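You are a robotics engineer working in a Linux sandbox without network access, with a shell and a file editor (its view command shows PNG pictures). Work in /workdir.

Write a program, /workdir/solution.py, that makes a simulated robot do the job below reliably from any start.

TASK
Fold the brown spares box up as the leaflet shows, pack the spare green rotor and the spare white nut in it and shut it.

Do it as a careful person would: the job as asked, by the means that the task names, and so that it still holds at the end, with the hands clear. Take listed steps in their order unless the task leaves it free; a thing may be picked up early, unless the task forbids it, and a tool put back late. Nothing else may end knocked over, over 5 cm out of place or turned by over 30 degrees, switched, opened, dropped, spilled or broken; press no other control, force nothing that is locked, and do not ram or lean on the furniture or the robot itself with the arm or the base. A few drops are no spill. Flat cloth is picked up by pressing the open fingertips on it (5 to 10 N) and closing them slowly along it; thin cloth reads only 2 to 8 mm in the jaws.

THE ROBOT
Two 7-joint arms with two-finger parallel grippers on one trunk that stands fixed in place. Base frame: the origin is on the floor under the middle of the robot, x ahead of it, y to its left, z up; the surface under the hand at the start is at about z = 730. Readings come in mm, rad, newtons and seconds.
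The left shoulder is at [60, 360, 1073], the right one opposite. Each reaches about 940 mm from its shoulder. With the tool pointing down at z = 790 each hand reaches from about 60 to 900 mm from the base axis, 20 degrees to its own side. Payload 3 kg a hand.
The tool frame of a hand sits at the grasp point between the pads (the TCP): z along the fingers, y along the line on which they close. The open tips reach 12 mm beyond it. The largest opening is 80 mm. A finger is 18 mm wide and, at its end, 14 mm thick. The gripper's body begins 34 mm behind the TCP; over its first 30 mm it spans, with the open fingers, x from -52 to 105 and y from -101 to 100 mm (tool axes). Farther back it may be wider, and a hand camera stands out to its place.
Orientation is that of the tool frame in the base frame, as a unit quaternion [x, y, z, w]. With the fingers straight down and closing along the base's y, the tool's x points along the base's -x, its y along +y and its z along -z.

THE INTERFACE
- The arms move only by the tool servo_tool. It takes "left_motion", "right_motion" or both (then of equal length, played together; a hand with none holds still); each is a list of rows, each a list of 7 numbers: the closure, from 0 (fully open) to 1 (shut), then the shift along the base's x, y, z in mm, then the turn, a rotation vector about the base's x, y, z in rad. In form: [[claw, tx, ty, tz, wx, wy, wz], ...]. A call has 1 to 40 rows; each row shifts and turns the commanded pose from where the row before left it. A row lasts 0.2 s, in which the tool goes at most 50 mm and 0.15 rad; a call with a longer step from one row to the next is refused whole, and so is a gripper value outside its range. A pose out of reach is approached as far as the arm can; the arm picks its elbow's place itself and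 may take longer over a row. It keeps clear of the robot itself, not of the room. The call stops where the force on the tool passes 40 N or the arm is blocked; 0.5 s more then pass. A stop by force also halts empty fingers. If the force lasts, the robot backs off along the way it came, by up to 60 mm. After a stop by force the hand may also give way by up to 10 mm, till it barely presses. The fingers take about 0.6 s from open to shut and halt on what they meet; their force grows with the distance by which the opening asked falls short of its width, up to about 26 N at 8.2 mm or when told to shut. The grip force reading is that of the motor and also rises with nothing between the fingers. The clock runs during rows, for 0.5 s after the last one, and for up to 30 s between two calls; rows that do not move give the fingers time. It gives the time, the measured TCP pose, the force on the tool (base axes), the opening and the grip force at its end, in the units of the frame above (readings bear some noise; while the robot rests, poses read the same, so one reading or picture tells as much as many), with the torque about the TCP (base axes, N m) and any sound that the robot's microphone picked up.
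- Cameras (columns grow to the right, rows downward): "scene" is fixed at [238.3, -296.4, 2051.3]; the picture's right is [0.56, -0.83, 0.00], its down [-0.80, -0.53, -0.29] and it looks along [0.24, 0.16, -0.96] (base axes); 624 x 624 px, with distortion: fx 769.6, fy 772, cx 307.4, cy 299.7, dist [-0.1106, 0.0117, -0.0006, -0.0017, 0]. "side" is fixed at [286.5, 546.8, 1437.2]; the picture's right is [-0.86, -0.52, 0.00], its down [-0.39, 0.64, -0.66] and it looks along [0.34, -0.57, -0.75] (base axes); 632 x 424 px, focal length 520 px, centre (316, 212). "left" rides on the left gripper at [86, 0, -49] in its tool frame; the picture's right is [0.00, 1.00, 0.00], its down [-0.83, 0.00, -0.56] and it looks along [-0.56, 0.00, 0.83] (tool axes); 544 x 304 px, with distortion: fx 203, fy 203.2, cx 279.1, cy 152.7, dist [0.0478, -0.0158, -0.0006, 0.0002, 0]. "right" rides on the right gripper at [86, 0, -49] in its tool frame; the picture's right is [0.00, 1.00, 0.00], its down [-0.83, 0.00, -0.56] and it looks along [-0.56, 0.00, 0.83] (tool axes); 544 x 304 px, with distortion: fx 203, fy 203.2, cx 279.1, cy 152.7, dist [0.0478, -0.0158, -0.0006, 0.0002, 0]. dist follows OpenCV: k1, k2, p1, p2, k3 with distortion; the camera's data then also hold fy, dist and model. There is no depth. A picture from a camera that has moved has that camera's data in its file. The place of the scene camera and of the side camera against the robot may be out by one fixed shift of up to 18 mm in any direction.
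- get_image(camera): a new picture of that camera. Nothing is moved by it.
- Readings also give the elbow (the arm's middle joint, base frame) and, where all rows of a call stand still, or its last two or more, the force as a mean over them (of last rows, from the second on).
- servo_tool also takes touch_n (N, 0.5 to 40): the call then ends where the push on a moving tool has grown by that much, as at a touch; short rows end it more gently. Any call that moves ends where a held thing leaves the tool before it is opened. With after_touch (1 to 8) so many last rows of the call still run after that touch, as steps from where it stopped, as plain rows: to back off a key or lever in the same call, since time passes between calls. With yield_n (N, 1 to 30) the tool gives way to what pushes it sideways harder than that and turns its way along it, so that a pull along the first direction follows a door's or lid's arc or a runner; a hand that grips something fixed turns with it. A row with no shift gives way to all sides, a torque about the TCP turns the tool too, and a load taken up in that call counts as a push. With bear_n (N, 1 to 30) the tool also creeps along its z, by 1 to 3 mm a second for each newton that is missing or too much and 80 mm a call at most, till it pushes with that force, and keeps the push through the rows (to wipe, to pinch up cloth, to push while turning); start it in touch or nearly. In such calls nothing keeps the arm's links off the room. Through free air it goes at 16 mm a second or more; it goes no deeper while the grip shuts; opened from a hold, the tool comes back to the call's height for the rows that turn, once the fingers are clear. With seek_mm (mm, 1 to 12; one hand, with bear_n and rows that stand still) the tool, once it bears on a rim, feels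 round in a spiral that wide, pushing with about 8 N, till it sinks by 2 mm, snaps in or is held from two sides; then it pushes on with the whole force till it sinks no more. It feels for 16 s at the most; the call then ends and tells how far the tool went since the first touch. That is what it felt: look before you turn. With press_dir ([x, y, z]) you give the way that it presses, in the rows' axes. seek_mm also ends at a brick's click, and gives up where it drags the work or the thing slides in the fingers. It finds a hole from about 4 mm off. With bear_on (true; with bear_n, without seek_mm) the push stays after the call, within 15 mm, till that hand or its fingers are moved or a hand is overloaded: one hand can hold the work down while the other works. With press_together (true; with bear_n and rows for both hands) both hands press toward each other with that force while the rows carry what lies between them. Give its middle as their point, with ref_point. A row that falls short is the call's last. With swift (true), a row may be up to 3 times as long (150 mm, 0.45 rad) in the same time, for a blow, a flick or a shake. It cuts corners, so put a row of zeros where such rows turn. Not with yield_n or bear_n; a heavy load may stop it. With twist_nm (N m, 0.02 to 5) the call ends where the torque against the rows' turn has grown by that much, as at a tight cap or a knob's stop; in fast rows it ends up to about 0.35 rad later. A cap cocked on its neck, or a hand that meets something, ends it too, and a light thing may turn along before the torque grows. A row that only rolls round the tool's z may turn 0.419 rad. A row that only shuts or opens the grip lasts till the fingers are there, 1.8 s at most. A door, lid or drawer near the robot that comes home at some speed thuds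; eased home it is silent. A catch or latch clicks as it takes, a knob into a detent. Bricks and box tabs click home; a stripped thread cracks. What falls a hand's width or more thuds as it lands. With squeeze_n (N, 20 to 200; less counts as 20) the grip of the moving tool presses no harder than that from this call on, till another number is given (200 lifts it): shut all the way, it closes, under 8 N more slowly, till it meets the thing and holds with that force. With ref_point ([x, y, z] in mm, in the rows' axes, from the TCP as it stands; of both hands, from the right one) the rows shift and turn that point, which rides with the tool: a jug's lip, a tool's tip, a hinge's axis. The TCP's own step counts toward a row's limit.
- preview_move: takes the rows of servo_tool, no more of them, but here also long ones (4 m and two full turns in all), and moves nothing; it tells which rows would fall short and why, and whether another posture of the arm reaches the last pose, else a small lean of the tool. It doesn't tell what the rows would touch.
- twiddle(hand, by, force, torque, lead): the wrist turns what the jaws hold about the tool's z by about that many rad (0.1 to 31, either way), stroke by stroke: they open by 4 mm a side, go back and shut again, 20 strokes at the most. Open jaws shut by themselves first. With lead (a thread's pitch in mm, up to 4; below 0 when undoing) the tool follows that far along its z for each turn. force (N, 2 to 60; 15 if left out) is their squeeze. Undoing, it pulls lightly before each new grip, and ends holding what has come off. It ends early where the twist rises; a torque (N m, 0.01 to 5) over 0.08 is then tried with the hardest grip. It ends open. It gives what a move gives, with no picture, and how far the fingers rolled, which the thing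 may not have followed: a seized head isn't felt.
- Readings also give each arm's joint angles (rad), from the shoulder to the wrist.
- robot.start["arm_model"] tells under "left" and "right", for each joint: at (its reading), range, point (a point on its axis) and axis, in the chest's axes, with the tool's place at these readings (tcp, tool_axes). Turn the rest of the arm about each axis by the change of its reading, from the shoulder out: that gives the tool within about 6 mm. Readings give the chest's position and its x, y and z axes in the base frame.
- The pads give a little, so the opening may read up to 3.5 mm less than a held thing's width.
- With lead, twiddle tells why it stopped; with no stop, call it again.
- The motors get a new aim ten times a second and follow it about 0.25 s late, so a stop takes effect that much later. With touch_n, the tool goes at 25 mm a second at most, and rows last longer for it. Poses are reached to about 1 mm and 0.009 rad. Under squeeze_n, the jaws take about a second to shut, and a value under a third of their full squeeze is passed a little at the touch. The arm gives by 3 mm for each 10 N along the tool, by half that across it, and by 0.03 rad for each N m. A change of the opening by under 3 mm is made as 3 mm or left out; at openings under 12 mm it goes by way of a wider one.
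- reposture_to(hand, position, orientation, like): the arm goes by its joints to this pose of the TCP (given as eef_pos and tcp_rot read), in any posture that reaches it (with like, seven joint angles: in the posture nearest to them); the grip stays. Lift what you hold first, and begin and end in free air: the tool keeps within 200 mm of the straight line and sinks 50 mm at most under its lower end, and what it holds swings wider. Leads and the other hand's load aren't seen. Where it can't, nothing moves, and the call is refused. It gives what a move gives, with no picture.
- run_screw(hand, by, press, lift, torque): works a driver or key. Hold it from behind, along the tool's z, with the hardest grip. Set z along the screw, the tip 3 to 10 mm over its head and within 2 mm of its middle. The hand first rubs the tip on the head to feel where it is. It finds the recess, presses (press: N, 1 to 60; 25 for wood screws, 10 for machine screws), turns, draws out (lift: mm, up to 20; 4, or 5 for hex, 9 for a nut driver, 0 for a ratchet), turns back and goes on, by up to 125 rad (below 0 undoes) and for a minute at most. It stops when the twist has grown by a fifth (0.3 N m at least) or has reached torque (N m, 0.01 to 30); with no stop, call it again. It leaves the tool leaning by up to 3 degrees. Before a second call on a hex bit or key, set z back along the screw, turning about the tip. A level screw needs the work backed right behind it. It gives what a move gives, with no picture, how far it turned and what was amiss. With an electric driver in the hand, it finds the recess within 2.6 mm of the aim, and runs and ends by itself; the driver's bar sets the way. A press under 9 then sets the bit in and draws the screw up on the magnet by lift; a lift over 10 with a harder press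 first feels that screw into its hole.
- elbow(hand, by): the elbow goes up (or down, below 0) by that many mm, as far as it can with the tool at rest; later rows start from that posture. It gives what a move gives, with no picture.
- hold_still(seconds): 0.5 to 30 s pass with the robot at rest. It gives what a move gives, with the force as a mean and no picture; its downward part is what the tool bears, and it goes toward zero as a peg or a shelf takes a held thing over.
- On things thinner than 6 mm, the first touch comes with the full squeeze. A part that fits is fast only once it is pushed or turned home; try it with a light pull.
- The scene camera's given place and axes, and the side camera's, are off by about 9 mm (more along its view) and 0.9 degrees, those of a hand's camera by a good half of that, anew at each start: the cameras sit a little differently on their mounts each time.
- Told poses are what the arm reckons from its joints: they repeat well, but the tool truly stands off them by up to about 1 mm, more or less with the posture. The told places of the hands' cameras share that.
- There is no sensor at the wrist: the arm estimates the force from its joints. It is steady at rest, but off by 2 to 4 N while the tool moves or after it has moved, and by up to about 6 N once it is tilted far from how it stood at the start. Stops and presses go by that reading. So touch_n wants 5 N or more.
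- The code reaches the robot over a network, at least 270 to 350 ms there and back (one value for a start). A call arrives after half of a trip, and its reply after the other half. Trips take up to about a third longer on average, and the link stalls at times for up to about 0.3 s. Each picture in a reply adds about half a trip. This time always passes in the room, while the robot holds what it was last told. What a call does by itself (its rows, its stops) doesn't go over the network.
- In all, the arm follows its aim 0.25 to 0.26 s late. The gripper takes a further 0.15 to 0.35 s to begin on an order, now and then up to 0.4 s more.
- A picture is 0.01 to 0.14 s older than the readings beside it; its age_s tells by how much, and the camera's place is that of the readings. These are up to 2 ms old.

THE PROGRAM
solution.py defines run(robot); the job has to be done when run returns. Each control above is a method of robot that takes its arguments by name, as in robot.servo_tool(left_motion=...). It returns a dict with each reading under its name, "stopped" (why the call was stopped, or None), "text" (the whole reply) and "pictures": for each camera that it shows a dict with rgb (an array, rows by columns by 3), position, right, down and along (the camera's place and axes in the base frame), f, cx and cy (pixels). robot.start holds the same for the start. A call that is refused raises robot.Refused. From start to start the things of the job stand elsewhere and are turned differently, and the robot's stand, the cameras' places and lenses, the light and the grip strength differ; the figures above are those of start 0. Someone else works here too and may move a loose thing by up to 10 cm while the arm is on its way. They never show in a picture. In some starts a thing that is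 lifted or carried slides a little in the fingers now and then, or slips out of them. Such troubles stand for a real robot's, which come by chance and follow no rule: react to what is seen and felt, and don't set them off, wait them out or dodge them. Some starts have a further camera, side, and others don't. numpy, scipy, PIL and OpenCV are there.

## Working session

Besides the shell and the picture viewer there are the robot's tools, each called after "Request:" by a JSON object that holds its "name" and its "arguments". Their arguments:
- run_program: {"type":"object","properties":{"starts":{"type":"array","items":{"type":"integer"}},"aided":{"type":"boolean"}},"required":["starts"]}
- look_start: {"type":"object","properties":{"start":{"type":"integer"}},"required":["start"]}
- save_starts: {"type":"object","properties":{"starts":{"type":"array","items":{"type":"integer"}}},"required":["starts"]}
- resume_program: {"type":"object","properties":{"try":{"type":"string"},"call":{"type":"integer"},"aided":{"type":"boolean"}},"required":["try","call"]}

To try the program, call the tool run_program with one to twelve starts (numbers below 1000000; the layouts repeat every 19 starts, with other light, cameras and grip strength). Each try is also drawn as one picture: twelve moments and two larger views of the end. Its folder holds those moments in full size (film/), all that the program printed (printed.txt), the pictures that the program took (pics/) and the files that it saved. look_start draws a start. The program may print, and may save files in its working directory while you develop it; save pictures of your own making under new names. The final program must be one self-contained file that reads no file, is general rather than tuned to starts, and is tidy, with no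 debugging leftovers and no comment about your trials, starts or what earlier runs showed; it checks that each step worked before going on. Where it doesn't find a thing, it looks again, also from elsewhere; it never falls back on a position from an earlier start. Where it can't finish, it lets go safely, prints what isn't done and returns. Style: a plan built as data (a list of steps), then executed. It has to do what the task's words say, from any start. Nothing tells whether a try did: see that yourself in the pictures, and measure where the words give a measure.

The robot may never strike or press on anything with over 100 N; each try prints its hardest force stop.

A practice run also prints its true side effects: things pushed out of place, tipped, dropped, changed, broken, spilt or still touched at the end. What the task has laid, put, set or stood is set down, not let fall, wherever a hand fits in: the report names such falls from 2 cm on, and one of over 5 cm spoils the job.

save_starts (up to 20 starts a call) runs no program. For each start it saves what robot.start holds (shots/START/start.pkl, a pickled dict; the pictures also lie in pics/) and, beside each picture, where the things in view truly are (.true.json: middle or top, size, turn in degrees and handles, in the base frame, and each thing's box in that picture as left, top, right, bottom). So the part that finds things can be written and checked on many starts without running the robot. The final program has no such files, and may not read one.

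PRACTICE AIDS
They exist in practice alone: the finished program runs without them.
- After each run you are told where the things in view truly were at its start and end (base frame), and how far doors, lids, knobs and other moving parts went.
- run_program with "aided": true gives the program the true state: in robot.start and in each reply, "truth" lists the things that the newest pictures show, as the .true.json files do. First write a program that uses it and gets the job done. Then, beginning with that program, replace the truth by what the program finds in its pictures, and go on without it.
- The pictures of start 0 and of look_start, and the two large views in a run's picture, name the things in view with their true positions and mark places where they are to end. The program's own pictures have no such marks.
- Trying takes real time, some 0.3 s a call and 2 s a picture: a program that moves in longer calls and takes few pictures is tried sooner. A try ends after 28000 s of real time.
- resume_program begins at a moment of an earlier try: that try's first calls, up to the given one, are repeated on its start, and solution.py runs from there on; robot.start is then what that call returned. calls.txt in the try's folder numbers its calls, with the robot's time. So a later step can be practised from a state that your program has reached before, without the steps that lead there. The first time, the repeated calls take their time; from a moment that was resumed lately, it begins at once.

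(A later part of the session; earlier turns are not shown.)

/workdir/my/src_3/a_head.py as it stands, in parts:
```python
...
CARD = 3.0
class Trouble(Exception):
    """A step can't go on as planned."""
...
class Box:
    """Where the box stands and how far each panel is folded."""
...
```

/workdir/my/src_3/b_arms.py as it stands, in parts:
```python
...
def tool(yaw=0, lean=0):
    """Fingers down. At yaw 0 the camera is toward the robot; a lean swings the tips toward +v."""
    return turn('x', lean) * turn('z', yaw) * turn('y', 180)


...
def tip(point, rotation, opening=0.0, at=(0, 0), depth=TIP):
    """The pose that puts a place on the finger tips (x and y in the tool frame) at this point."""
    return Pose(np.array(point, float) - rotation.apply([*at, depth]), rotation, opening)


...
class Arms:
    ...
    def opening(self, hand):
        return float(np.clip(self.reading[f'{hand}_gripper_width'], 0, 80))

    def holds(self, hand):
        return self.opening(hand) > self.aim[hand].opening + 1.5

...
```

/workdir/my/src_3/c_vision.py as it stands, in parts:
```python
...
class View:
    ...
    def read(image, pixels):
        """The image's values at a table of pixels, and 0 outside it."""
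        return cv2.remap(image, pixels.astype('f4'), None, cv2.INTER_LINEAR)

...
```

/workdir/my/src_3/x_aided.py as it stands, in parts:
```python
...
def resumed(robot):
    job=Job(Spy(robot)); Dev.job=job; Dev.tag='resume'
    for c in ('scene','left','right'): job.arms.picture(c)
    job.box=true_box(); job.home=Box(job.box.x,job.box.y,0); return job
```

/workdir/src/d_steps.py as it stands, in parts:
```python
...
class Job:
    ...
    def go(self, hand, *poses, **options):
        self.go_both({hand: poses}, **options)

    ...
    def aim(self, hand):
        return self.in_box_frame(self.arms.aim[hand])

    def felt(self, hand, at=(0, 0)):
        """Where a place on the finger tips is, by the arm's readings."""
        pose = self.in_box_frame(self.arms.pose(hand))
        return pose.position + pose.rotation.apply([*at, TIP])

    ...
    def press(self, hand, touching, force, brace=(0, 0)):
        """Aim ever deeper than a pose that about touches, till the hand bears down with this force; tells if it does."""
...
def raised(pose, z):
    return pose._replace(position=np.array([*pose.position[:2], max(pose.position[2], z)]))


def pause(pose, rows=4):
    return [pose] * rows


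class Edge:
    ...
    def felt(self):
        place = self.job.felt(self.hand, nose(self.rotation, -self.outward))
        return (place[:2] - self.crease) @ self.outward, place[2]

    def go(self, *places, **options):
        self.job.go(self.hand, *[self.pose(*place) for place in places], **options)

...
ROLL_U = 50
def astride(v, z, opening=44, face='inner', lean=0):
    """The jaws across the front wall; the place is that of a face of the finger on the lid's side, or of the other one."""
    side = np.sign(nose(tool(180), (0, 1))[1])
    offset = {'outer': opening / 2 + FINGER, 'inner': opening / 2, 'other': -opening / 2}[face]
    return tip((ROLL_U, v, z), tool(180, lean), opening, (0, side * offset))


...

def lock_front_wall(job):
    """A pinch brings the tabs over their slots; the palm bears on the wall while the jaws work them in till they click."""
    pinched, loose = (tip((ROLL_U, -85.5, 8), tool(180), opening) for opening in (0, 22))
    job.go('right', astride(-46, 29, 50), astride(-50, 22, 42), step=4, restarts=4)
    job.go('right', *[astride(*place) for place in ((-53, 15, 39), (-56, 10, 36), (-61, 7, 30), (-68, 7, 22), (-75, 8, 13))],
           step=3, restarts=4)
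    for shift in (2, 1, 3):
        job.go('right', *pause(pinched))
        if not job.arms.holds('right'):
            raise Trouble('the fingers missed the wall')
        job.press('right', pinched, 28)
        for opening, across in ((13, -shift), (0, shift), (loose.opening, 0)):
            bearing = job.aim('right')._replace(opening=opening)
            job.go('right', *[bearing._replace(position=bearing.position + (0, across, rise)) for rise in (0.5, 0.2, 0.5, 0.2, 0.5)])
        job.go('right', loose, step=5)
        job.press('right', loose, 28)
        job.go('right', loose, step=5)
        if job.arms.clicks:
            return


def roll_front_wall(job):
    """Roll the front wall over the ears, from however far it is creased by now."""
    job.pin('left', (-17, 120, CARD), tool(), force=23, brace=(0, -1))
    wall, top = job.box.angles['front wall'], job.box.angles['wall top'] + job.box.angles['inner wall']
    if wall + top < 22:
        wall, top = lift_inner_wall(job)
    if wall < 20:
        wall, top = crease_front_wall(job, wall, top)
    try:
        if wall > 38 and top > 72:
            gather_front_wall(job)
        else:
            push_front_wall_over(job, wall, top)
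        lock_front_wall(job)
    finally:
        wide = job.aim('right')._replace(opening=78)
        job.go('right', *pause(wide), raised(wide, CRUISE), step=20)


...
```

```bash
cd /workdir && sed -i "s/ck='click' in r\['text'\]/ck=f\"[{r['t']:.0f}]\" in CK/; s/T={}; last=None; n=0/T={}; last=None; n=0; CK=[l.split()[0] for l in open(d+'\/log.txt') if 'heard: click' in l]/" my/T; my/T 104; my/T 101_start39; my/T 101_start4; my/T 103 | tail -12; my/T 099
```

```text
104_start38
 309 lock_ FW90.2 WT63.0 IW111.6 tab v-78.1 z3.9 w13.3 Fz3 
 311 lock_ FW90.5 WT60.2 IW118.6 tab v-81.9 z3.9 w9.9 Fz-0 
 312 lock_ FW90.5 WT60.4 IW119.0 tab v-82.4 z3.9 w9.2 Fz-0 
 315 press FW90.5 WT60.6 IW118.9 tab v-82.5 z3.9 w9.2 Fz18 
 317 press FW90.5 WT61.2 IW118.3 tab v-82.4 z3.8 w9.2 Fz25 
 318 lock_ FW89.7 WT69.9 IW107.3 tab v-80.0 z3.0 w13.3 Fz22 
 320 lock_ FW89.9 WT70.7 IW109.4 tab v-82.5 z2.8 w9.2 Fz23 
 323 lock_ FW89.8 WT69.7 IW108.6 tab v-81.0 z3.0 w22.4 Fz23 
 324 lock_ FW89.3 WT66.9 IW104.6 tab v-75.3 z4.0 w22.4 Fz1 
 326 press FW89.1 WT73.1 IW98.6 tab v-75.3 z3.3 w22.4 Fz17 
 329 lock_ FW89.3 WT68.0 IW103.9 tab v-75.6 z3.8 w22.4 Fz-0 
 331 lock_ FW90.1 WT68.0 IW112.0 tab v-82.5 z3.1 w9.2 Fz0 
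 336 lock_ FW89.7 WT69.8 IW108.2 tab v-80.7 z3.0 w13.3 Fz23 
 338 lock_ FW89.9 WT71.4 IW108.7 tab v-82.5 z2.7 w9.2 Fz22 
 341 lock_ FW89.7 WT69.8 IW108.5 tab v-81.0 z3.0 w22.4 Fz21 
 342 lock_ FW89.3 WT67.3 IW104.2 tab v-75.3 z3.9 w22.4 Fz-1 
 344 press FW89.2 WT72.6 IW99.5 tab v-75.6 z3.2 w22.4 Fz16 
 346 lock_ FW89.2 WT67.9 IW103.5 tab v-75.2 z3.9 w22.4 Fz-1 
 349 lock_ FW90.1 WT68.0 IW112.0 tab v-82.5 z3.1 w9.2 Fz0 
 354 lock_ FW89.8 WT69.6 IW108.8 tab v-81.1 z3.0 w13.3 Fz21 
 356 lock_ FW89.6 WT80.6 IW99.9 tab v-82.5 z1.7 w9.5 Fz19 CLICK
 359 lock_ FW89.5 WT80.7 IW98.3 tab v-81.2 z1.7 w22.4 Fz18 
101_start39
 318 roll_ FW90.0 WT70.8 IW101.6 tab v-75.9 z3.2 w14.8 Fz2 
 320 lock_ FW90.0 WT69.8 IW110.2 tab v-82.4 z2.9 w9.2 Fz0 
 322 press FW90.0 WT70.1 IW110.0 tab v-82.5 z2.9 w9.4 Fz21 
 323 press FW89.9 WT71.0 IW109.1 tab v-82.5 z2.8 w9.4 Fz25 
 324 lock_ FW89.9 WT81.4 IW97.7 tab v-81.3 z1.6 w22.4 Fz20 CLICK
 326 lock_ FW89.5 WT81.4 IW97.6 tab v-81.2 z1.6 w22.4 Fz1 
101_start40
 330 lock_ FW90.1 WT70.5 IW102.0 tab v-76.0 z3.2 w14.2 Fz5 
 332 press FW90.0 WT80.0 IW100.5 tab v-82.5 z1.7 w9.5 Fz24 CLICK
 333 press FW89.9 WT80.2 IW100.2 tab v-82.4 z1.7 w9.5 Fz29 
101_start42
 322 roll_ FW90.4 WT72.1 IW98.0 tab v-73.9 z3.3 w16.4 Fz3 
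 324 lock_ FW90.0 WT69.7 IW110.3 tab v-82.4 z2.9 w9.1 Fz0 
 325 press FW90.0 WT70.1 IW110.0 tab v-82.5 z2.9 w9.4 Fz22 
 326 press FW89.9 WT71.1 IW109.0 tab v-82.5 z2.8 w9.4 Fz26 
 328 lock_ FW89.9 WT82.9 IW96.1 tab v-81.2 z1.4 w22.4 Fz18 CLICK
 329 lock_ FW89.4 WT83.0 IW96.1 tab v-81.3 z1.4 w22.4 Fz-1 
 437 press FW89.4 WT70.6 IW103.8 tab v-77.6 z3.2 w13.3 Fz18 
 439 press FW89.4 WT70.5 IW104.1 tab v-77.8 z3.2 w13.3 Fz26 
 440 lock_ FW89.3 WT70.6 IW104.1 tab v-77.9 z3.2 w22.1 Fz23 
 442 lock_ FW89.4 WT70.5 IW104.1 tab v-77.8 z3.2 w22.1 Fz-1 
 443 press FW89.4 WT70.6 IW103.9 tab v-77.7 z3.2 w22.1 Fz17 
 444 press FW89.4 WT70.8 IW103.6 tab v-77.6 z3.2 w22.1 Fz25 
 454 lock_ FW89.0 WT74.6 IW95.9 tab v-74.2 z3.3 w16.7 Fz-0 
 456 lock_ FW89.9 WT70.7 IW109.4 tab v-82.5 z2.8 w9.2 Fz0 
 457 press FW89.9 WT72.2 IW108.0 tab v-82.5 z2.7 w9.2 Fz18 
 459 press FW89.6 WT79.4 IW101.0 tab v-82.5 z1.8 w9.5 Fz23 
 460 press FW89.6 WT80.3 IW100.1 tab v-82.4 z1.7 w9.5 Fz30 CLICK
 461 lock_ FW89.4 WT89.6 IW89.6 tab v-81.3 z0.6 w22.4 Fz22 
099_start38
 332 roll_ FW89.3 WT58.9 IW109.8 tab v-73.4 z5.3 w18.0 Fz4 
 334 lock_ FW90.5 WT60.8 IW118.7 tab v-82.4 z3.9 w9.2 Fz1 
 338 lock_ FW90.1 WT72.0 IW98.9 tab v-74.6 z3.3 w22.4 Fz22 
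 339 lock_ FW89.2 WT66.6 IW103.6 tab v-74.3 z4.2 w22.4 Fz1 
 341 press FW89.1 WT70.5 IW99.9 tab v-74.3 z3.8 w22.1 Fz18 
 342 press FW89.0 WT74.7 IW95.7 tab v-74.1 z3.3 w22.1 Fz24 
 345 lock_ FW89.2 WT68.6 IW102.4 tab v-74.8 z3.9 w22.4 Fz-1 
 347 lock_ FW90.0 WT68.9 IW111.1 tab v-82.5 z3.0 w9.2 Fz-0 
 353 lock_ FW89.8 WT69.7 IW108.5 tab v-80.9 z3.0 w22.1 Fz26 
 354 lock_ FW89.1 WT65.8 IW103.8 tab v-73.8 z4.4 w22.4 Fz0 
 356 press FW89.1 WT71.5 IW99.3 tab v-74.6 z3.6 w22.4 Fz15 
 357 press FW89.0 WT74.3 IW96.5 tab v-74.5 z3.3 w22.4 Fz27 
 359 lock_ FW89.2 WT69.1 IW102.2 tab v-75.1 z3.8 w22.4 Fz-0 
 361 lock_ FW90.0 WT69.3 IW110.7 tab v-82.5 z3.0 w9.2 Fz-0 
 364 press FW90.0 WT69.6 IW110.4 tab v-82.4 z2.9 w9.2 Fz29 
 366 lock_ FW89.7 WT69.9 IW107.6 tab v-80.3 z3.0 w22.1 Fz24 
 367 lock_ FW89.2 WT67.6 IW103.2 tab v-74.7 z4.0 w22.4 Fz-1 
 369 press FW89.1 WT72.1 IW99.0 tab v-74.8 z3.5 w22.4 Fz15 
 370 press FW89.0 WT74.1 IW96.9 tab v-74.6 z3.3 w22.4 Fz27 
 372 lock_ FW89.2 WT68.9 IW102.2 tab v-74.9 z3.8 w22.4 Fz-0 
 441 roll_ FW90.0 WT59.9 IW114.2 tab v-77.9 z4.3 w13.6 Fz4 
 443 lock_ FW90.4 WT62.7 IW116.9 tab v-82.4 z3.7 w9.2 Fz0 
 444 press FW90.4 WT62.9 IW116.8 tab v-82.5 z3.6 w9.2 Fz18 
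 447 lock_ FW89.4 WT72.6 IW99.0 tab v-75.2 z3.3 w22.1 Fz19 
 448 lock_ FW89.1 WT68.9 IW101.9 tab v-74.7 z3.9 w22.4 Fz-0 
 450 press FW89.1 WT72.2 IW98.9 tab v-74.8 z3.5 w22.4 Fz15 
 451 press FW89.0 WT74.0 IW97.0 tab v-74.6 z3.3 w22.1 Fz23 
 454 lock_ FW89.2 WT69.3 IW102.3 tab v-75.3 z3.7 w22.4 Fz-2 
 456 lock_ FW90.0 WT69.8 IW110.3 tab v-82.5 z2.9 w9.2 Fz-0 
 459 press FW90.0 WT69.8 IW110.2 tab v-82.4 z2.9 w9.2 Fz25 
 460 press FW90.0 WT70.3 IW109.8 tab v-82.5 z2.9 w9.2 Fz28 
 462 lock_ FW89.5 WT84.1 IW95.0 tab v-81.3 z1.3 w22.1 Fz23 CLICK
099_start39
 346 lock_ FW89.8 WT69.7 IW104.9 tab v-77.8 z3.2 w12.7 Fz4 
 348 press FW89.9 WT79.3 IW101.1 tab v-82.5 z1.8 w9.4 Fz22 
 349 press FW89.8 WT80.0 IW100.4 tab v-82.4 z1.7 w9.4 Fz26 CLICK
099_start40
 376 lock_ FW90.3 WT70.0 IW110.1 tab v-82.5 z2.9 w9.2 Fz6 
 378 press FW90.3 WT71.0 IW109.1 tab v-82.5 z2.7 w9.2 Fz24 
 379 press FW90.2 WT76.8 IW103.6 tab v-82.5 z2.1 w9.5 Fz30 
 381 lock_ FW90.3 WT85.9 IW93.2 tab v-81.3 z1.0 w22.5 Fz23 CLICK
 382 lock_ FW89.4 WT86.3 IW92.8 tab v-81.2 z1.0 w22.5 Fz1 
099_start42
 341 roll_ FW88.8 WT77.5 IW91.0 tab v-72.4 z3.3 w19.2 Fz0 
 343 lock_ FW90.1 WT69.5 IW110.6 tab v-82.5 z2.9 w9.1 Fz4 
 345 press FW90.0 WT71.9 IW108.3 tab v-82.5 z2.7 w9.4 Fz29 
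 347 lock_ FW89.5 WT85.5 IW93.6 tab v-81.2 z1.1 w22.4 Fz22 CLICK
```

```bash
cd /workdir && python3 - <<'EOF'
p='src/d_steps.py'; s=open(p).read()
old=s[s.index("def lock_front_wall(job):"):s.index("def roll_front_wall(job):")]
new='''def lock_front_wall(job):
    """A pinch brings the tabs to their slots, one finger keeps them there, and the palm pushes them in till they click."""
    pinched, loose = (tip((ROLL_U, -85.5, 8), tool(180), opening) for opening in (0, 22))
    job.go('right', astride(-46, 29, 50), astride(-50, 22, 42), step=4, restarts=4)
    job.go('right', *[astride(*place) for place in ((-53, 15, 39), (-56, 10, 36), (-61, 6, 30), (-68, 6.5, 22), (-75, 7.5, 13))],
           step=3, restarts=4)
    for squeeze in (1.5, 2.2, 0.8):
        job.go('right', *pause(pinched))
        if not job.arms.holds('right'):
            raise Trouble('the fingers missed the wall')
        outside = job.felt('right')[1] - job.arms.opening('right') / 2
        job.press('right', pinched, 27)
        bearing = job.aim('right')._replace(opening=loose.opening)
        job.go('right', *[raised(bearing, bearing.position[2] + rise) for rise in (1, 1.2, 1.4, 1.6)])
        against = astride(outside + 3 * CARD - squeeze, 8, loose.opening)
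        job.go('right', loose, against, step=3)
        job.press('right', against, 33)
        job.go('right', against, loose, step=5)
        if job.arms.clicks:
            return


'''
s=s.replace(old,new)
open(p,'w').write(s)
EOF
./B t
```

```text
(no output)
```

Request:
{"name": "resume_program", "arguments": {"try": "101_start38", "call": 100, "aided": true}}

```text
start 38: the program ran to its end; ended at 335 s after 49 calls; force stops 0; side effects: none; picture: runs/105_start38/film.png
truly, at the start (base frame, mm): brown spares box middle [541.0, -29.0, 731.0], turned -7.0 degrees; spare green rotor middle [562.0, -396.0, 746.0], turned -139.0 degrees; brown spares box inside top [541.0, -27.0, 733.0], turned -7.0 degrees; spare white nut middle [550.0, -301.0, 743.0], turned -169.0 degrees; grey tray middle [562.0, -362.0, 735.0], turned -169.0 degrees; brown spares box left side middle [421.0, -15.0, 731.0], turned to 0.0 degrees (shut 90.0, open 0.0); brown spares box inner wall middle [521.0, -196.0, 731.0], turned to 0.0 degrees (shut 90.0, open 0.0); brown spares box left back ear middle [435.0, 97.0, 731.0], turned to 0.0 degrees (shut 90.0, open 0.0); brown spares box back wall middle [554.0, 83.0, 731.0], turned to -0.0 degrees (shut 90.0, open 0.0); brown spares box wall top middle [525.0, -169.0, 731.0], turned to -0.0 degrees (shut 90.0, open 0.0); brown spares box left front ear middle [408.0, -129.0, 731.0], turned to -0.0 degrees (shut 90.0, open 0.0); brown spares box front wall middle [528.0, -142.0, 731.0], turned to -0.0 degrees (shut 90.0, open 0.0); brown spares box right side middle [661.0, -43.0, 731.0], turned to 0.0 degrees (shut 90.0, open 0.0); brown spares box left lid wing middle [458.0, 207.0, 731.0], turned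 to 0.0 degrees (shut 90.0, open 0.0); brown spares box lid middle [567.0, 191.0, 731.0], turned to 0.0 degrees (shut 90.0, open 0.0); brown spares box right back ear middle [674.0, 69.0, 731.0], turned to 0.0 degrees (shut 90.0, open 0.0)
truly, at the end (base frame, mm): brown spares box middle [534.0, 28.0, 732.0], turned 0.0 degrees; spare green rotor middle [562.0, -396.0, 746.0], turned -139.0 degrees; brown spares box inside top [534.0, 30.0, 733.0], turned 0.0 degrees; spare white nut middle [550.0, -301.0, 743.0], turned -169.0 degrees; brown spares box wall top middle [533.0, -58.0, 780.0], turned to 87.6 degrees (shut 90.0, open 0.0); brown spares box front wall middle [533.0, -61.0, 756.0], turned to 89.4 degrees (shut 90.0, open 0.0); brown spares box inner wall middle [533.0, -54.0, 756.0], turned to 91.6 degrees (shut 90.0, open 0.0); brown spares box right front ear middle [600.0, -58.0, 756.0], turned to 89.6 degrees (shut 90.0, open 0.0); brown spares box left front ear middle [465.0, -57.0, 756.0], turned to 89.6 degrees (shut 90.0, open 0.0); brown spares box lid flap middle [536.0, 353.0, 732.0], turned to 0.0 degrees (shut 90.0, open 0.0); brown spares box lid middle [535.0, 249.0, 731.0], turned to 0.0 degrees (shut 90.0, open 0.0); brown spares box right lid wing middle [646.0, 252.0, 732.0], turned to 0.0 degrees (shut 90.0, open 0.0); brown spares box left lid wing middle [425.0, 254.0, 732.0], turned to 0.2 degrees (shut 90.0, open 0.0); brown spares box right side middle [630.0, 27.0, 756.0], turned to 89.1 degrees (shut 90.0, open 0.0); brown spares box left side middle [437.0, 29.0, 756.0], turned to 89.1 degrees (shut 90.0, open 0.0); brown spares box back wall middle [535.0, 141.0, 732.0], turned to -0.0 degrees (shut 90.0, open 0.0)
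truly, parts that move: brown spares box left side turns from 90 (shut) to 0 (open) degrees: 0 at the start, 0 to 89.1 on the way, 89.1 at the end; brown spares box inner wall turns from 90 (shut) to 0 (open) degrees: 0 at the start, -1.1 to 110 on the way, 91.6 at the end; brown spares box left back ear turns from 90 (shut) to 0 (open) degrees: 0 at the start, 0 to 87.2 on the way, 87.1 at the end; brown spares box back wall turns from 90 (shut) to 0 (open) degrees: -0 at the start, -0 to 2.8 on the way, -0 at the end; brown spares box wall top turns from 90 (shut) to 0 (open) degrees: -0 at the start, -0.8 to 88.3 on the way, 87.6 at the end; brown spares box left front ear turns from 90 (shut) to 0 (open) degrees: -0 at the start, -0 to 99.1 on the way, 89.6 at the end; brown spares box front wall turns from 90 (shut) to 0 (open) degrees: -0 at the start, -0 to 91.4 on the way, 89.4 at the end; brown spares box right side turns from 90 (shut) to 0 (open) degrees: 0 at the start, 0 to 89.1 on the way, 89.1 at the end
```

```bash
cd /workdir && my/G 105 "lock" 1,24 | cut -c1-150; my/T 105 9
```

```text
[305] lock  R 50,-70,35 e 0,1,1 F 1,1,4 w43.5 | FW=89 WT=68 IW=65 RS=87 RF=92 LS=87 LF=92
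[308] lock  R 51,-82,20 e 1,0,1 F -1,0,3 w18.0 | WT=76 IW=92 RS=89 RF=90 LS=89 LF=90
[309] lock  R 50,-86,20 e 0,-1,1 F 0,0,3 w9.2 | WT=70 IW=110
[311] press  R 50,-86,20 e 3,1,11 F 2,0,20 w9.2 |
[312] press  (l F 0,3,23) R 50,-86,20 e 4,2,14 F 3,-1,28 w9.2 |
[314] lock  R 50,-86,18 e 3,2,10 F 2,0,20 w22.4 heard: click, click | WT=84 IW=95
[316] lock  R 50,-93,20 e 0,1,0 F 0,4,-1 w22.8 |
[318] press  R 49,-93,18 e 2,3,8 F 0,3,14 w22.4 |
[319] press  R 49,-93,17 e 3,4,14 F 2,5,25 w22.4 | WT=88 IW=92
[321] lock  R 50,-86,21 e 0,-1,1 F 0,-1,0 w22.4 |
[324] roll  R 50,-87,125 e 0,-1,0 F -1,0,-1 w78.2 |
>> at 536,28 y-0.3 err 1.7,0.0,0.2 FW=86(89) WT=107(88) IW=78(92) LS=87(89) RS=90(89) LF=86(90) RF=87(90) q0.93 clicks 2
105_start38
 308 lock_ FW89.5 WT76.0 IW92.5 tab v-72.5 z3.3 w18.0 Fz3 
 309 lock_ FW90.0 WT70.1 IW110.0 tab v-82.5 z2.9 w9.2 Fz3 
 312 press FW90.0 WT71.0 IW109.2 tab v-82.6 z2.8 w9.2 Fz28 
 314 lock_ FW89.8 WT84.0 IW95.1 tab v-81.3 z1.3 w22.4 Fz20 CLICK
 316 lock_ FW89.5 WT84.0 IW96.0 tab v-82.0 z1.3 w22.8 Fz-1 
 318 press FW89.5 WT84.3 IW96.1 tab v-82.4 z1.3 w22.4 Fz14 
 319 press FW89.5 WT88.3 IW91.7 tab v-82.0 z0.8 w22.4 Fz25 
 321 lock_ FW89.4 WT87.6 IW91.6 tab v-81.3 z0.9 w22.4 Fz0 
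 324 roll_ FW89.4 WT87.6 IW91.6 tab v-81.3 z0.9 w78.2 Fz-1 
```

```bash
cd /workdir && cat > src/t.py <<'EOF'
def run(robot):
    job=resumed(robot,'101_start38')
    job.box=Box(534.5,29,-0.4,job.box.angles)
    job.arms.aim['left']=job.arms.aim['left']._replace(position=job.arms.aim['left'].position-(2,-1,9))
    job.arms.aim['right']=job.arms.aim['right']._replace(position=job.arms.aim['right'].position-(0,-2,1))
    pinched, loose = (tip((ROLL_U, -85.5, 8), tool(180), opening) for opening in (0, 22))
    for squeeze in (1.5, 2.2, 0.8):
        job.go('right', *pause(pinched))
        outside = job.felt('right')[1] - job.arms.opening('right') / 2
        job.press('right', pinched, 27)
        bearing = job.aim('right')._replace(opening=loose.opening)
        job.go('right', *[raised(bearing, bearing.position[2] + rise) for rise in (1, 1.2, 1.4, 1.6)])
        against = astride(outside + 3 * CARD - squeeze, 8, loose.opening)
        job.go('right', loose, against, step=3)
        job.press('right', against, 33)
        job.go('right', against, loose, step=5)
        if job.arms.clicks:
            return
EOF
./B t
```

```text
(no output)
```

Request:
{"name": "resume_program", "arguments": {"try": "101_start38", "call": 132, "aided": true}}

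```text
start 38: the program ran to its end; ended at 342 s after 19 calls; force stops 0; side effects: spares box is still touched; spares box lid is still touched; picture: runs/106_start38/film.png
truly, at the start (base frame, mm): brown spares box middle [541.0, -29.0, 731.0], turned -7.0 degrees; spare green rotor middle [562.0, -396.0, 746.0], turned -139.0 degrees; brown spares box inside top [541.0, -27.0, 733.0], turned -7.0 degrees; spare white nut middle [550.0, -301.0, 743.0], turned -169.0 degrees; grey tray middle [562.0, -362.0, 735.0], turned -169.0 degrees; brown spares box left side middle [421.0, -15.0, 731.0], turned to 0.0 degrees (shut 90.0, open 0.0); brown spares box inner wall middle [521.0, -196.0, 731.0], turned to 0.0 degrees (shut 90.0, open 0.0); brown spares box left back ear middle [435.0, 97.0, 731.0], turned to 0.0 degrees (shut 90.0, open 0.0); brown spares box back wall middle [554.0, 83.0, 731.0], turned to -0.0 degrees (shut 90.0, open 0.0); brown spares box wall top middle [525.0, -169.0, 731.0], turned to -0.0 degrees (shut 90.0, open 0.0); brown spares box left front ear middle [408.0, -129.0, 731.0], turned to -0.0 degrees (shut 90.0, open 0.0); brown spares box front wall middle [528.0, -142.0, 731.0], turned to -0.0 degrees (shut 90.0, open 0.0); brown spares box right side middle [661.0, -43.0, 731.0], turned to 0.0 degrees (shut 90.0, open 0.0); brown spares box left lid wing middle [458.0, 207.0, 731.0], turned to 0.0 degrees (shut 90.0, open 0.0); brown spares box lid middle [567.0, 191.0, 731.0], turned to 0.0 degrees (shut 90.0, open 0.0); brown spares box right back ear middle [674.0, 69.0, 731.0], turned to 0.0 degrees (shut 90.0, open 0.0)
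truly, at the end (base frame, mm): brown spares box middle [534.0, 29.0, 731.0], turned 0.0 degrees; spare green rotor middle [562.0, -396.0, 746.0], turned -139.0 degrees; brown spares box inside top [534.0, 30.0, 733.0], turned 0.0 degrees; spare white nut middle [550.0, -301.0, 743.0], turned -169.0 degrees; brown spares box right front ear middle [601.0, -58.0, 756.0], turned to 89.6 degrees (shut 90.0, open 0.0); brown spares box back wall middle [535.0, 142.0, 731.0], turned to -0.0 degrees (shut 90.0, open 0.0); brown spares box front wall middle [534.0, -61.0, 756.0], turned to 89.5 degrees (shut 90.0, open 0.0); brown spares box inner wall middle [534.0, -54.0, 757.0], turned to 97.4 degrees (shut 90.0, open 0.0); brown spares box wall top middle [534.0, -57.0, 780.0], turned to 81.6 degrees (shut 90.0, open 0.0); brown spares box left back ear middle [465.0, 116.0, 756.0], turned to 87.1 degrees (shut 90.0, open 0.0); brown spares box right back ear middle [605.0, 115.0, 756.0], turned to 87.2 degrees (shut 90.0, open 0.0); brown spares box right side middle [631.0, 28.0, 756.0], turned to 88.8 degrees (shut 90.0, open 0.0); brown spares box lid middle [536.0, 250.0, 731.0], turned to 0.0 degrees (shut 90.0, open 0.0); brown spares box left lid wing middle [425.0, 254.0, 732.0], turned to 0.2 degrees (shut 90.0, open 0.0); brown spares box left side middle [437.0, 29.0, 756.0], turned to 88.8 degrees (shut 90.0, open 0.0); brown spares box right lid wing middle [647.0, 252.0, 732.0], turned to 0.0 degrees (shut 90.0, open 0.0)
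truly, parts that move: brown spares box left side turns from 90 (shut) to 0 (open) degrees: 0 at the start, 0 to 88.8 on the way, 88.8 at the end; brown spares box inner wall turns from 90 (shut) to 0 (open) degrees: 0 at the start, 0 to 119.9 on the way, 97.4 at the end; brown spares box left back ear turns from 90 (shut) to 0 (open) degrees: 0 at the start, 0 to 87.1 on the way, 87.1 at the end; brown spares box back wall turns from 90 (shut) to 0 (open) degrees: -0 at the start, -0 to -0 on the way, -0 at the end; brown spares box wall top turns from 90 (shut) to 0 (open) degrees: -0 at the start, -0 to 82.2 on the way, 81.6 at the end; brown spares box left front ear turns from 90 (shut) to 0 (open) degrees: -0 at the start, -0 to -0 on the way, -0 at the end; brown spares box front wall turns from 90 (shut) to 0 (open) degrees: -0 at the start, -0 to 90.5 on the way, 89.5 at the end; brown spares box right side turns from 90 (shut) to 0 (open) degrees: 0 at the start, 0 to 88.8 on the way, 88.8 at the end
```

```bash
cd /workdir && my/G 106 "." 1,24 | cut -c1-120; my/T 106 9
```

```text
[317] run  (l F -2,5,26) R 50,-86,20 e 0,0,0 F 2,-1,3 w8.8 | FW=90 WT=60 IW=120 RS=88 RF=90 RB=87 LS=88 LB=87
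[318] press  R 50,-86,20 e 2,1,10 F 0,-4,24 w9.2 |
[319] press  R 50,-86,20 e 3,2,13 F 1,-3,27 w9.2 |
[321] run  R 50,-85,19 e 3,3,10 F 3,1,21 w22.1 | WT=72 IW=99
[323] run  R 48,-91,20 e -2,2,0 F 0,4,1 w22.4 | WT=66 IW=113
[324] press  R 48,-91,19 e 1,4,10 F 0,2,19 w22.1 | WT=70 IW=109
[326] press  R 48,-91,19 e 3,5,15 F 0,2,31 w22.1 |
[328] run  R 49,-84,20 e -1,1,0 F 0,0,1 w22.1 | WT=63 IW=107
[330] run  R 49,-86,20 e -1,0,0 F -1,-1,2 w9.2 | IW=116
[332] press  R 49,-86,20 e 2,1,10 F -1,-3,23 w9.2 |
[333] press  R 49,-86,20 e 2,2,13 F 0,-1,26 w9.2 |
[334] run  R 49,-86,19 e 2,2,10 F 2,-1,21 w22.1 | WT=72 IW=100
[337] run  R 49,-92,20 e -1,3,0 F 0,5,3 w22.4 | WT=68 IW=112
[338] press  R 49,-92,19 e 1,4,9 F 3,7,18 w22.4 | WT=76 IW=104
[340] press  R 48,-92,18 e 3,6,15 F 3,7,32 w22.1 heard: click, click | WT=82 IW=97
[342] run  R 49,-85,20 e -1,0,0 F 0,0,-1 w22.1 |
106_start38
 317 run FW90.5 WT59.5 IW119.9 tab v-82.4 z4.0 w8.8 Fz3 
 319 press FW90.5 WT60.2 IW119.3 tab v-82.5 z3.9 w9.2 Fz27 
 321 run FW90.3 WT71.6 IW99.3 tab v-74.6 z3.3 w22.1 Fz21 
 323 run FW90.0 WT65.9 IW112.6 tab v-81.3 z3.4 w22.4 Fz1 
 324 press FW89.9 WT69.5 IW109.0 tab v-81.2 z3.0 w22.1 Fz19 
 328 run FW89.3 WT62.8 IW107.0 tab v-74.1 z4.7 w22.1 Fz1 
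 330 run FW90.3 WT64.1 IW115.6 tab v-82.4 z3.5 w9.2 Fz2 
 332 press FW90.3 WT64.1 IW115.7 tab v-82.5 z3.5 w9.2 Fz23 
 333 press FW90.3 WT64.1 IW115.6 tab v-82.4 z3.5 w9.2 Fz26 
 334 run FW89.8 WT71.7 IW100.1 tab v-75.4 z3.2 w22.1 Fz21 
 337 run FW90.0 WT67.6 IW111.6 tab v-81.8 z3.2 w22.4 Fz3 
 338 press FW89.7 WT76.0 IW103.7 tab v-82.0 z2.2 w22.4 Fz18 
 340 press FW89.5 WT82.2 IW97.3 tab v-81.6 z1.5 w22.1 Fz32 CLICK
 342 run FW89.5 WT81.6 IW97.4 tab v-81.2 z1.6 w22.1 Fz-1 
```

```bash
cd /workdir && python3 - <<'EOF'
p='src/d_steps.py'; s=open(p).read()
s=s.replace("for squeeze in (1.5, 2.2, 0.8):","for squeeze in (2.6, 3.5, 1.8):").replace("job.press('right', against, 33)","job.press('right', against, 32)")
open(p,'w').write(s)
EOF
./B
```

```text
(no output)
```

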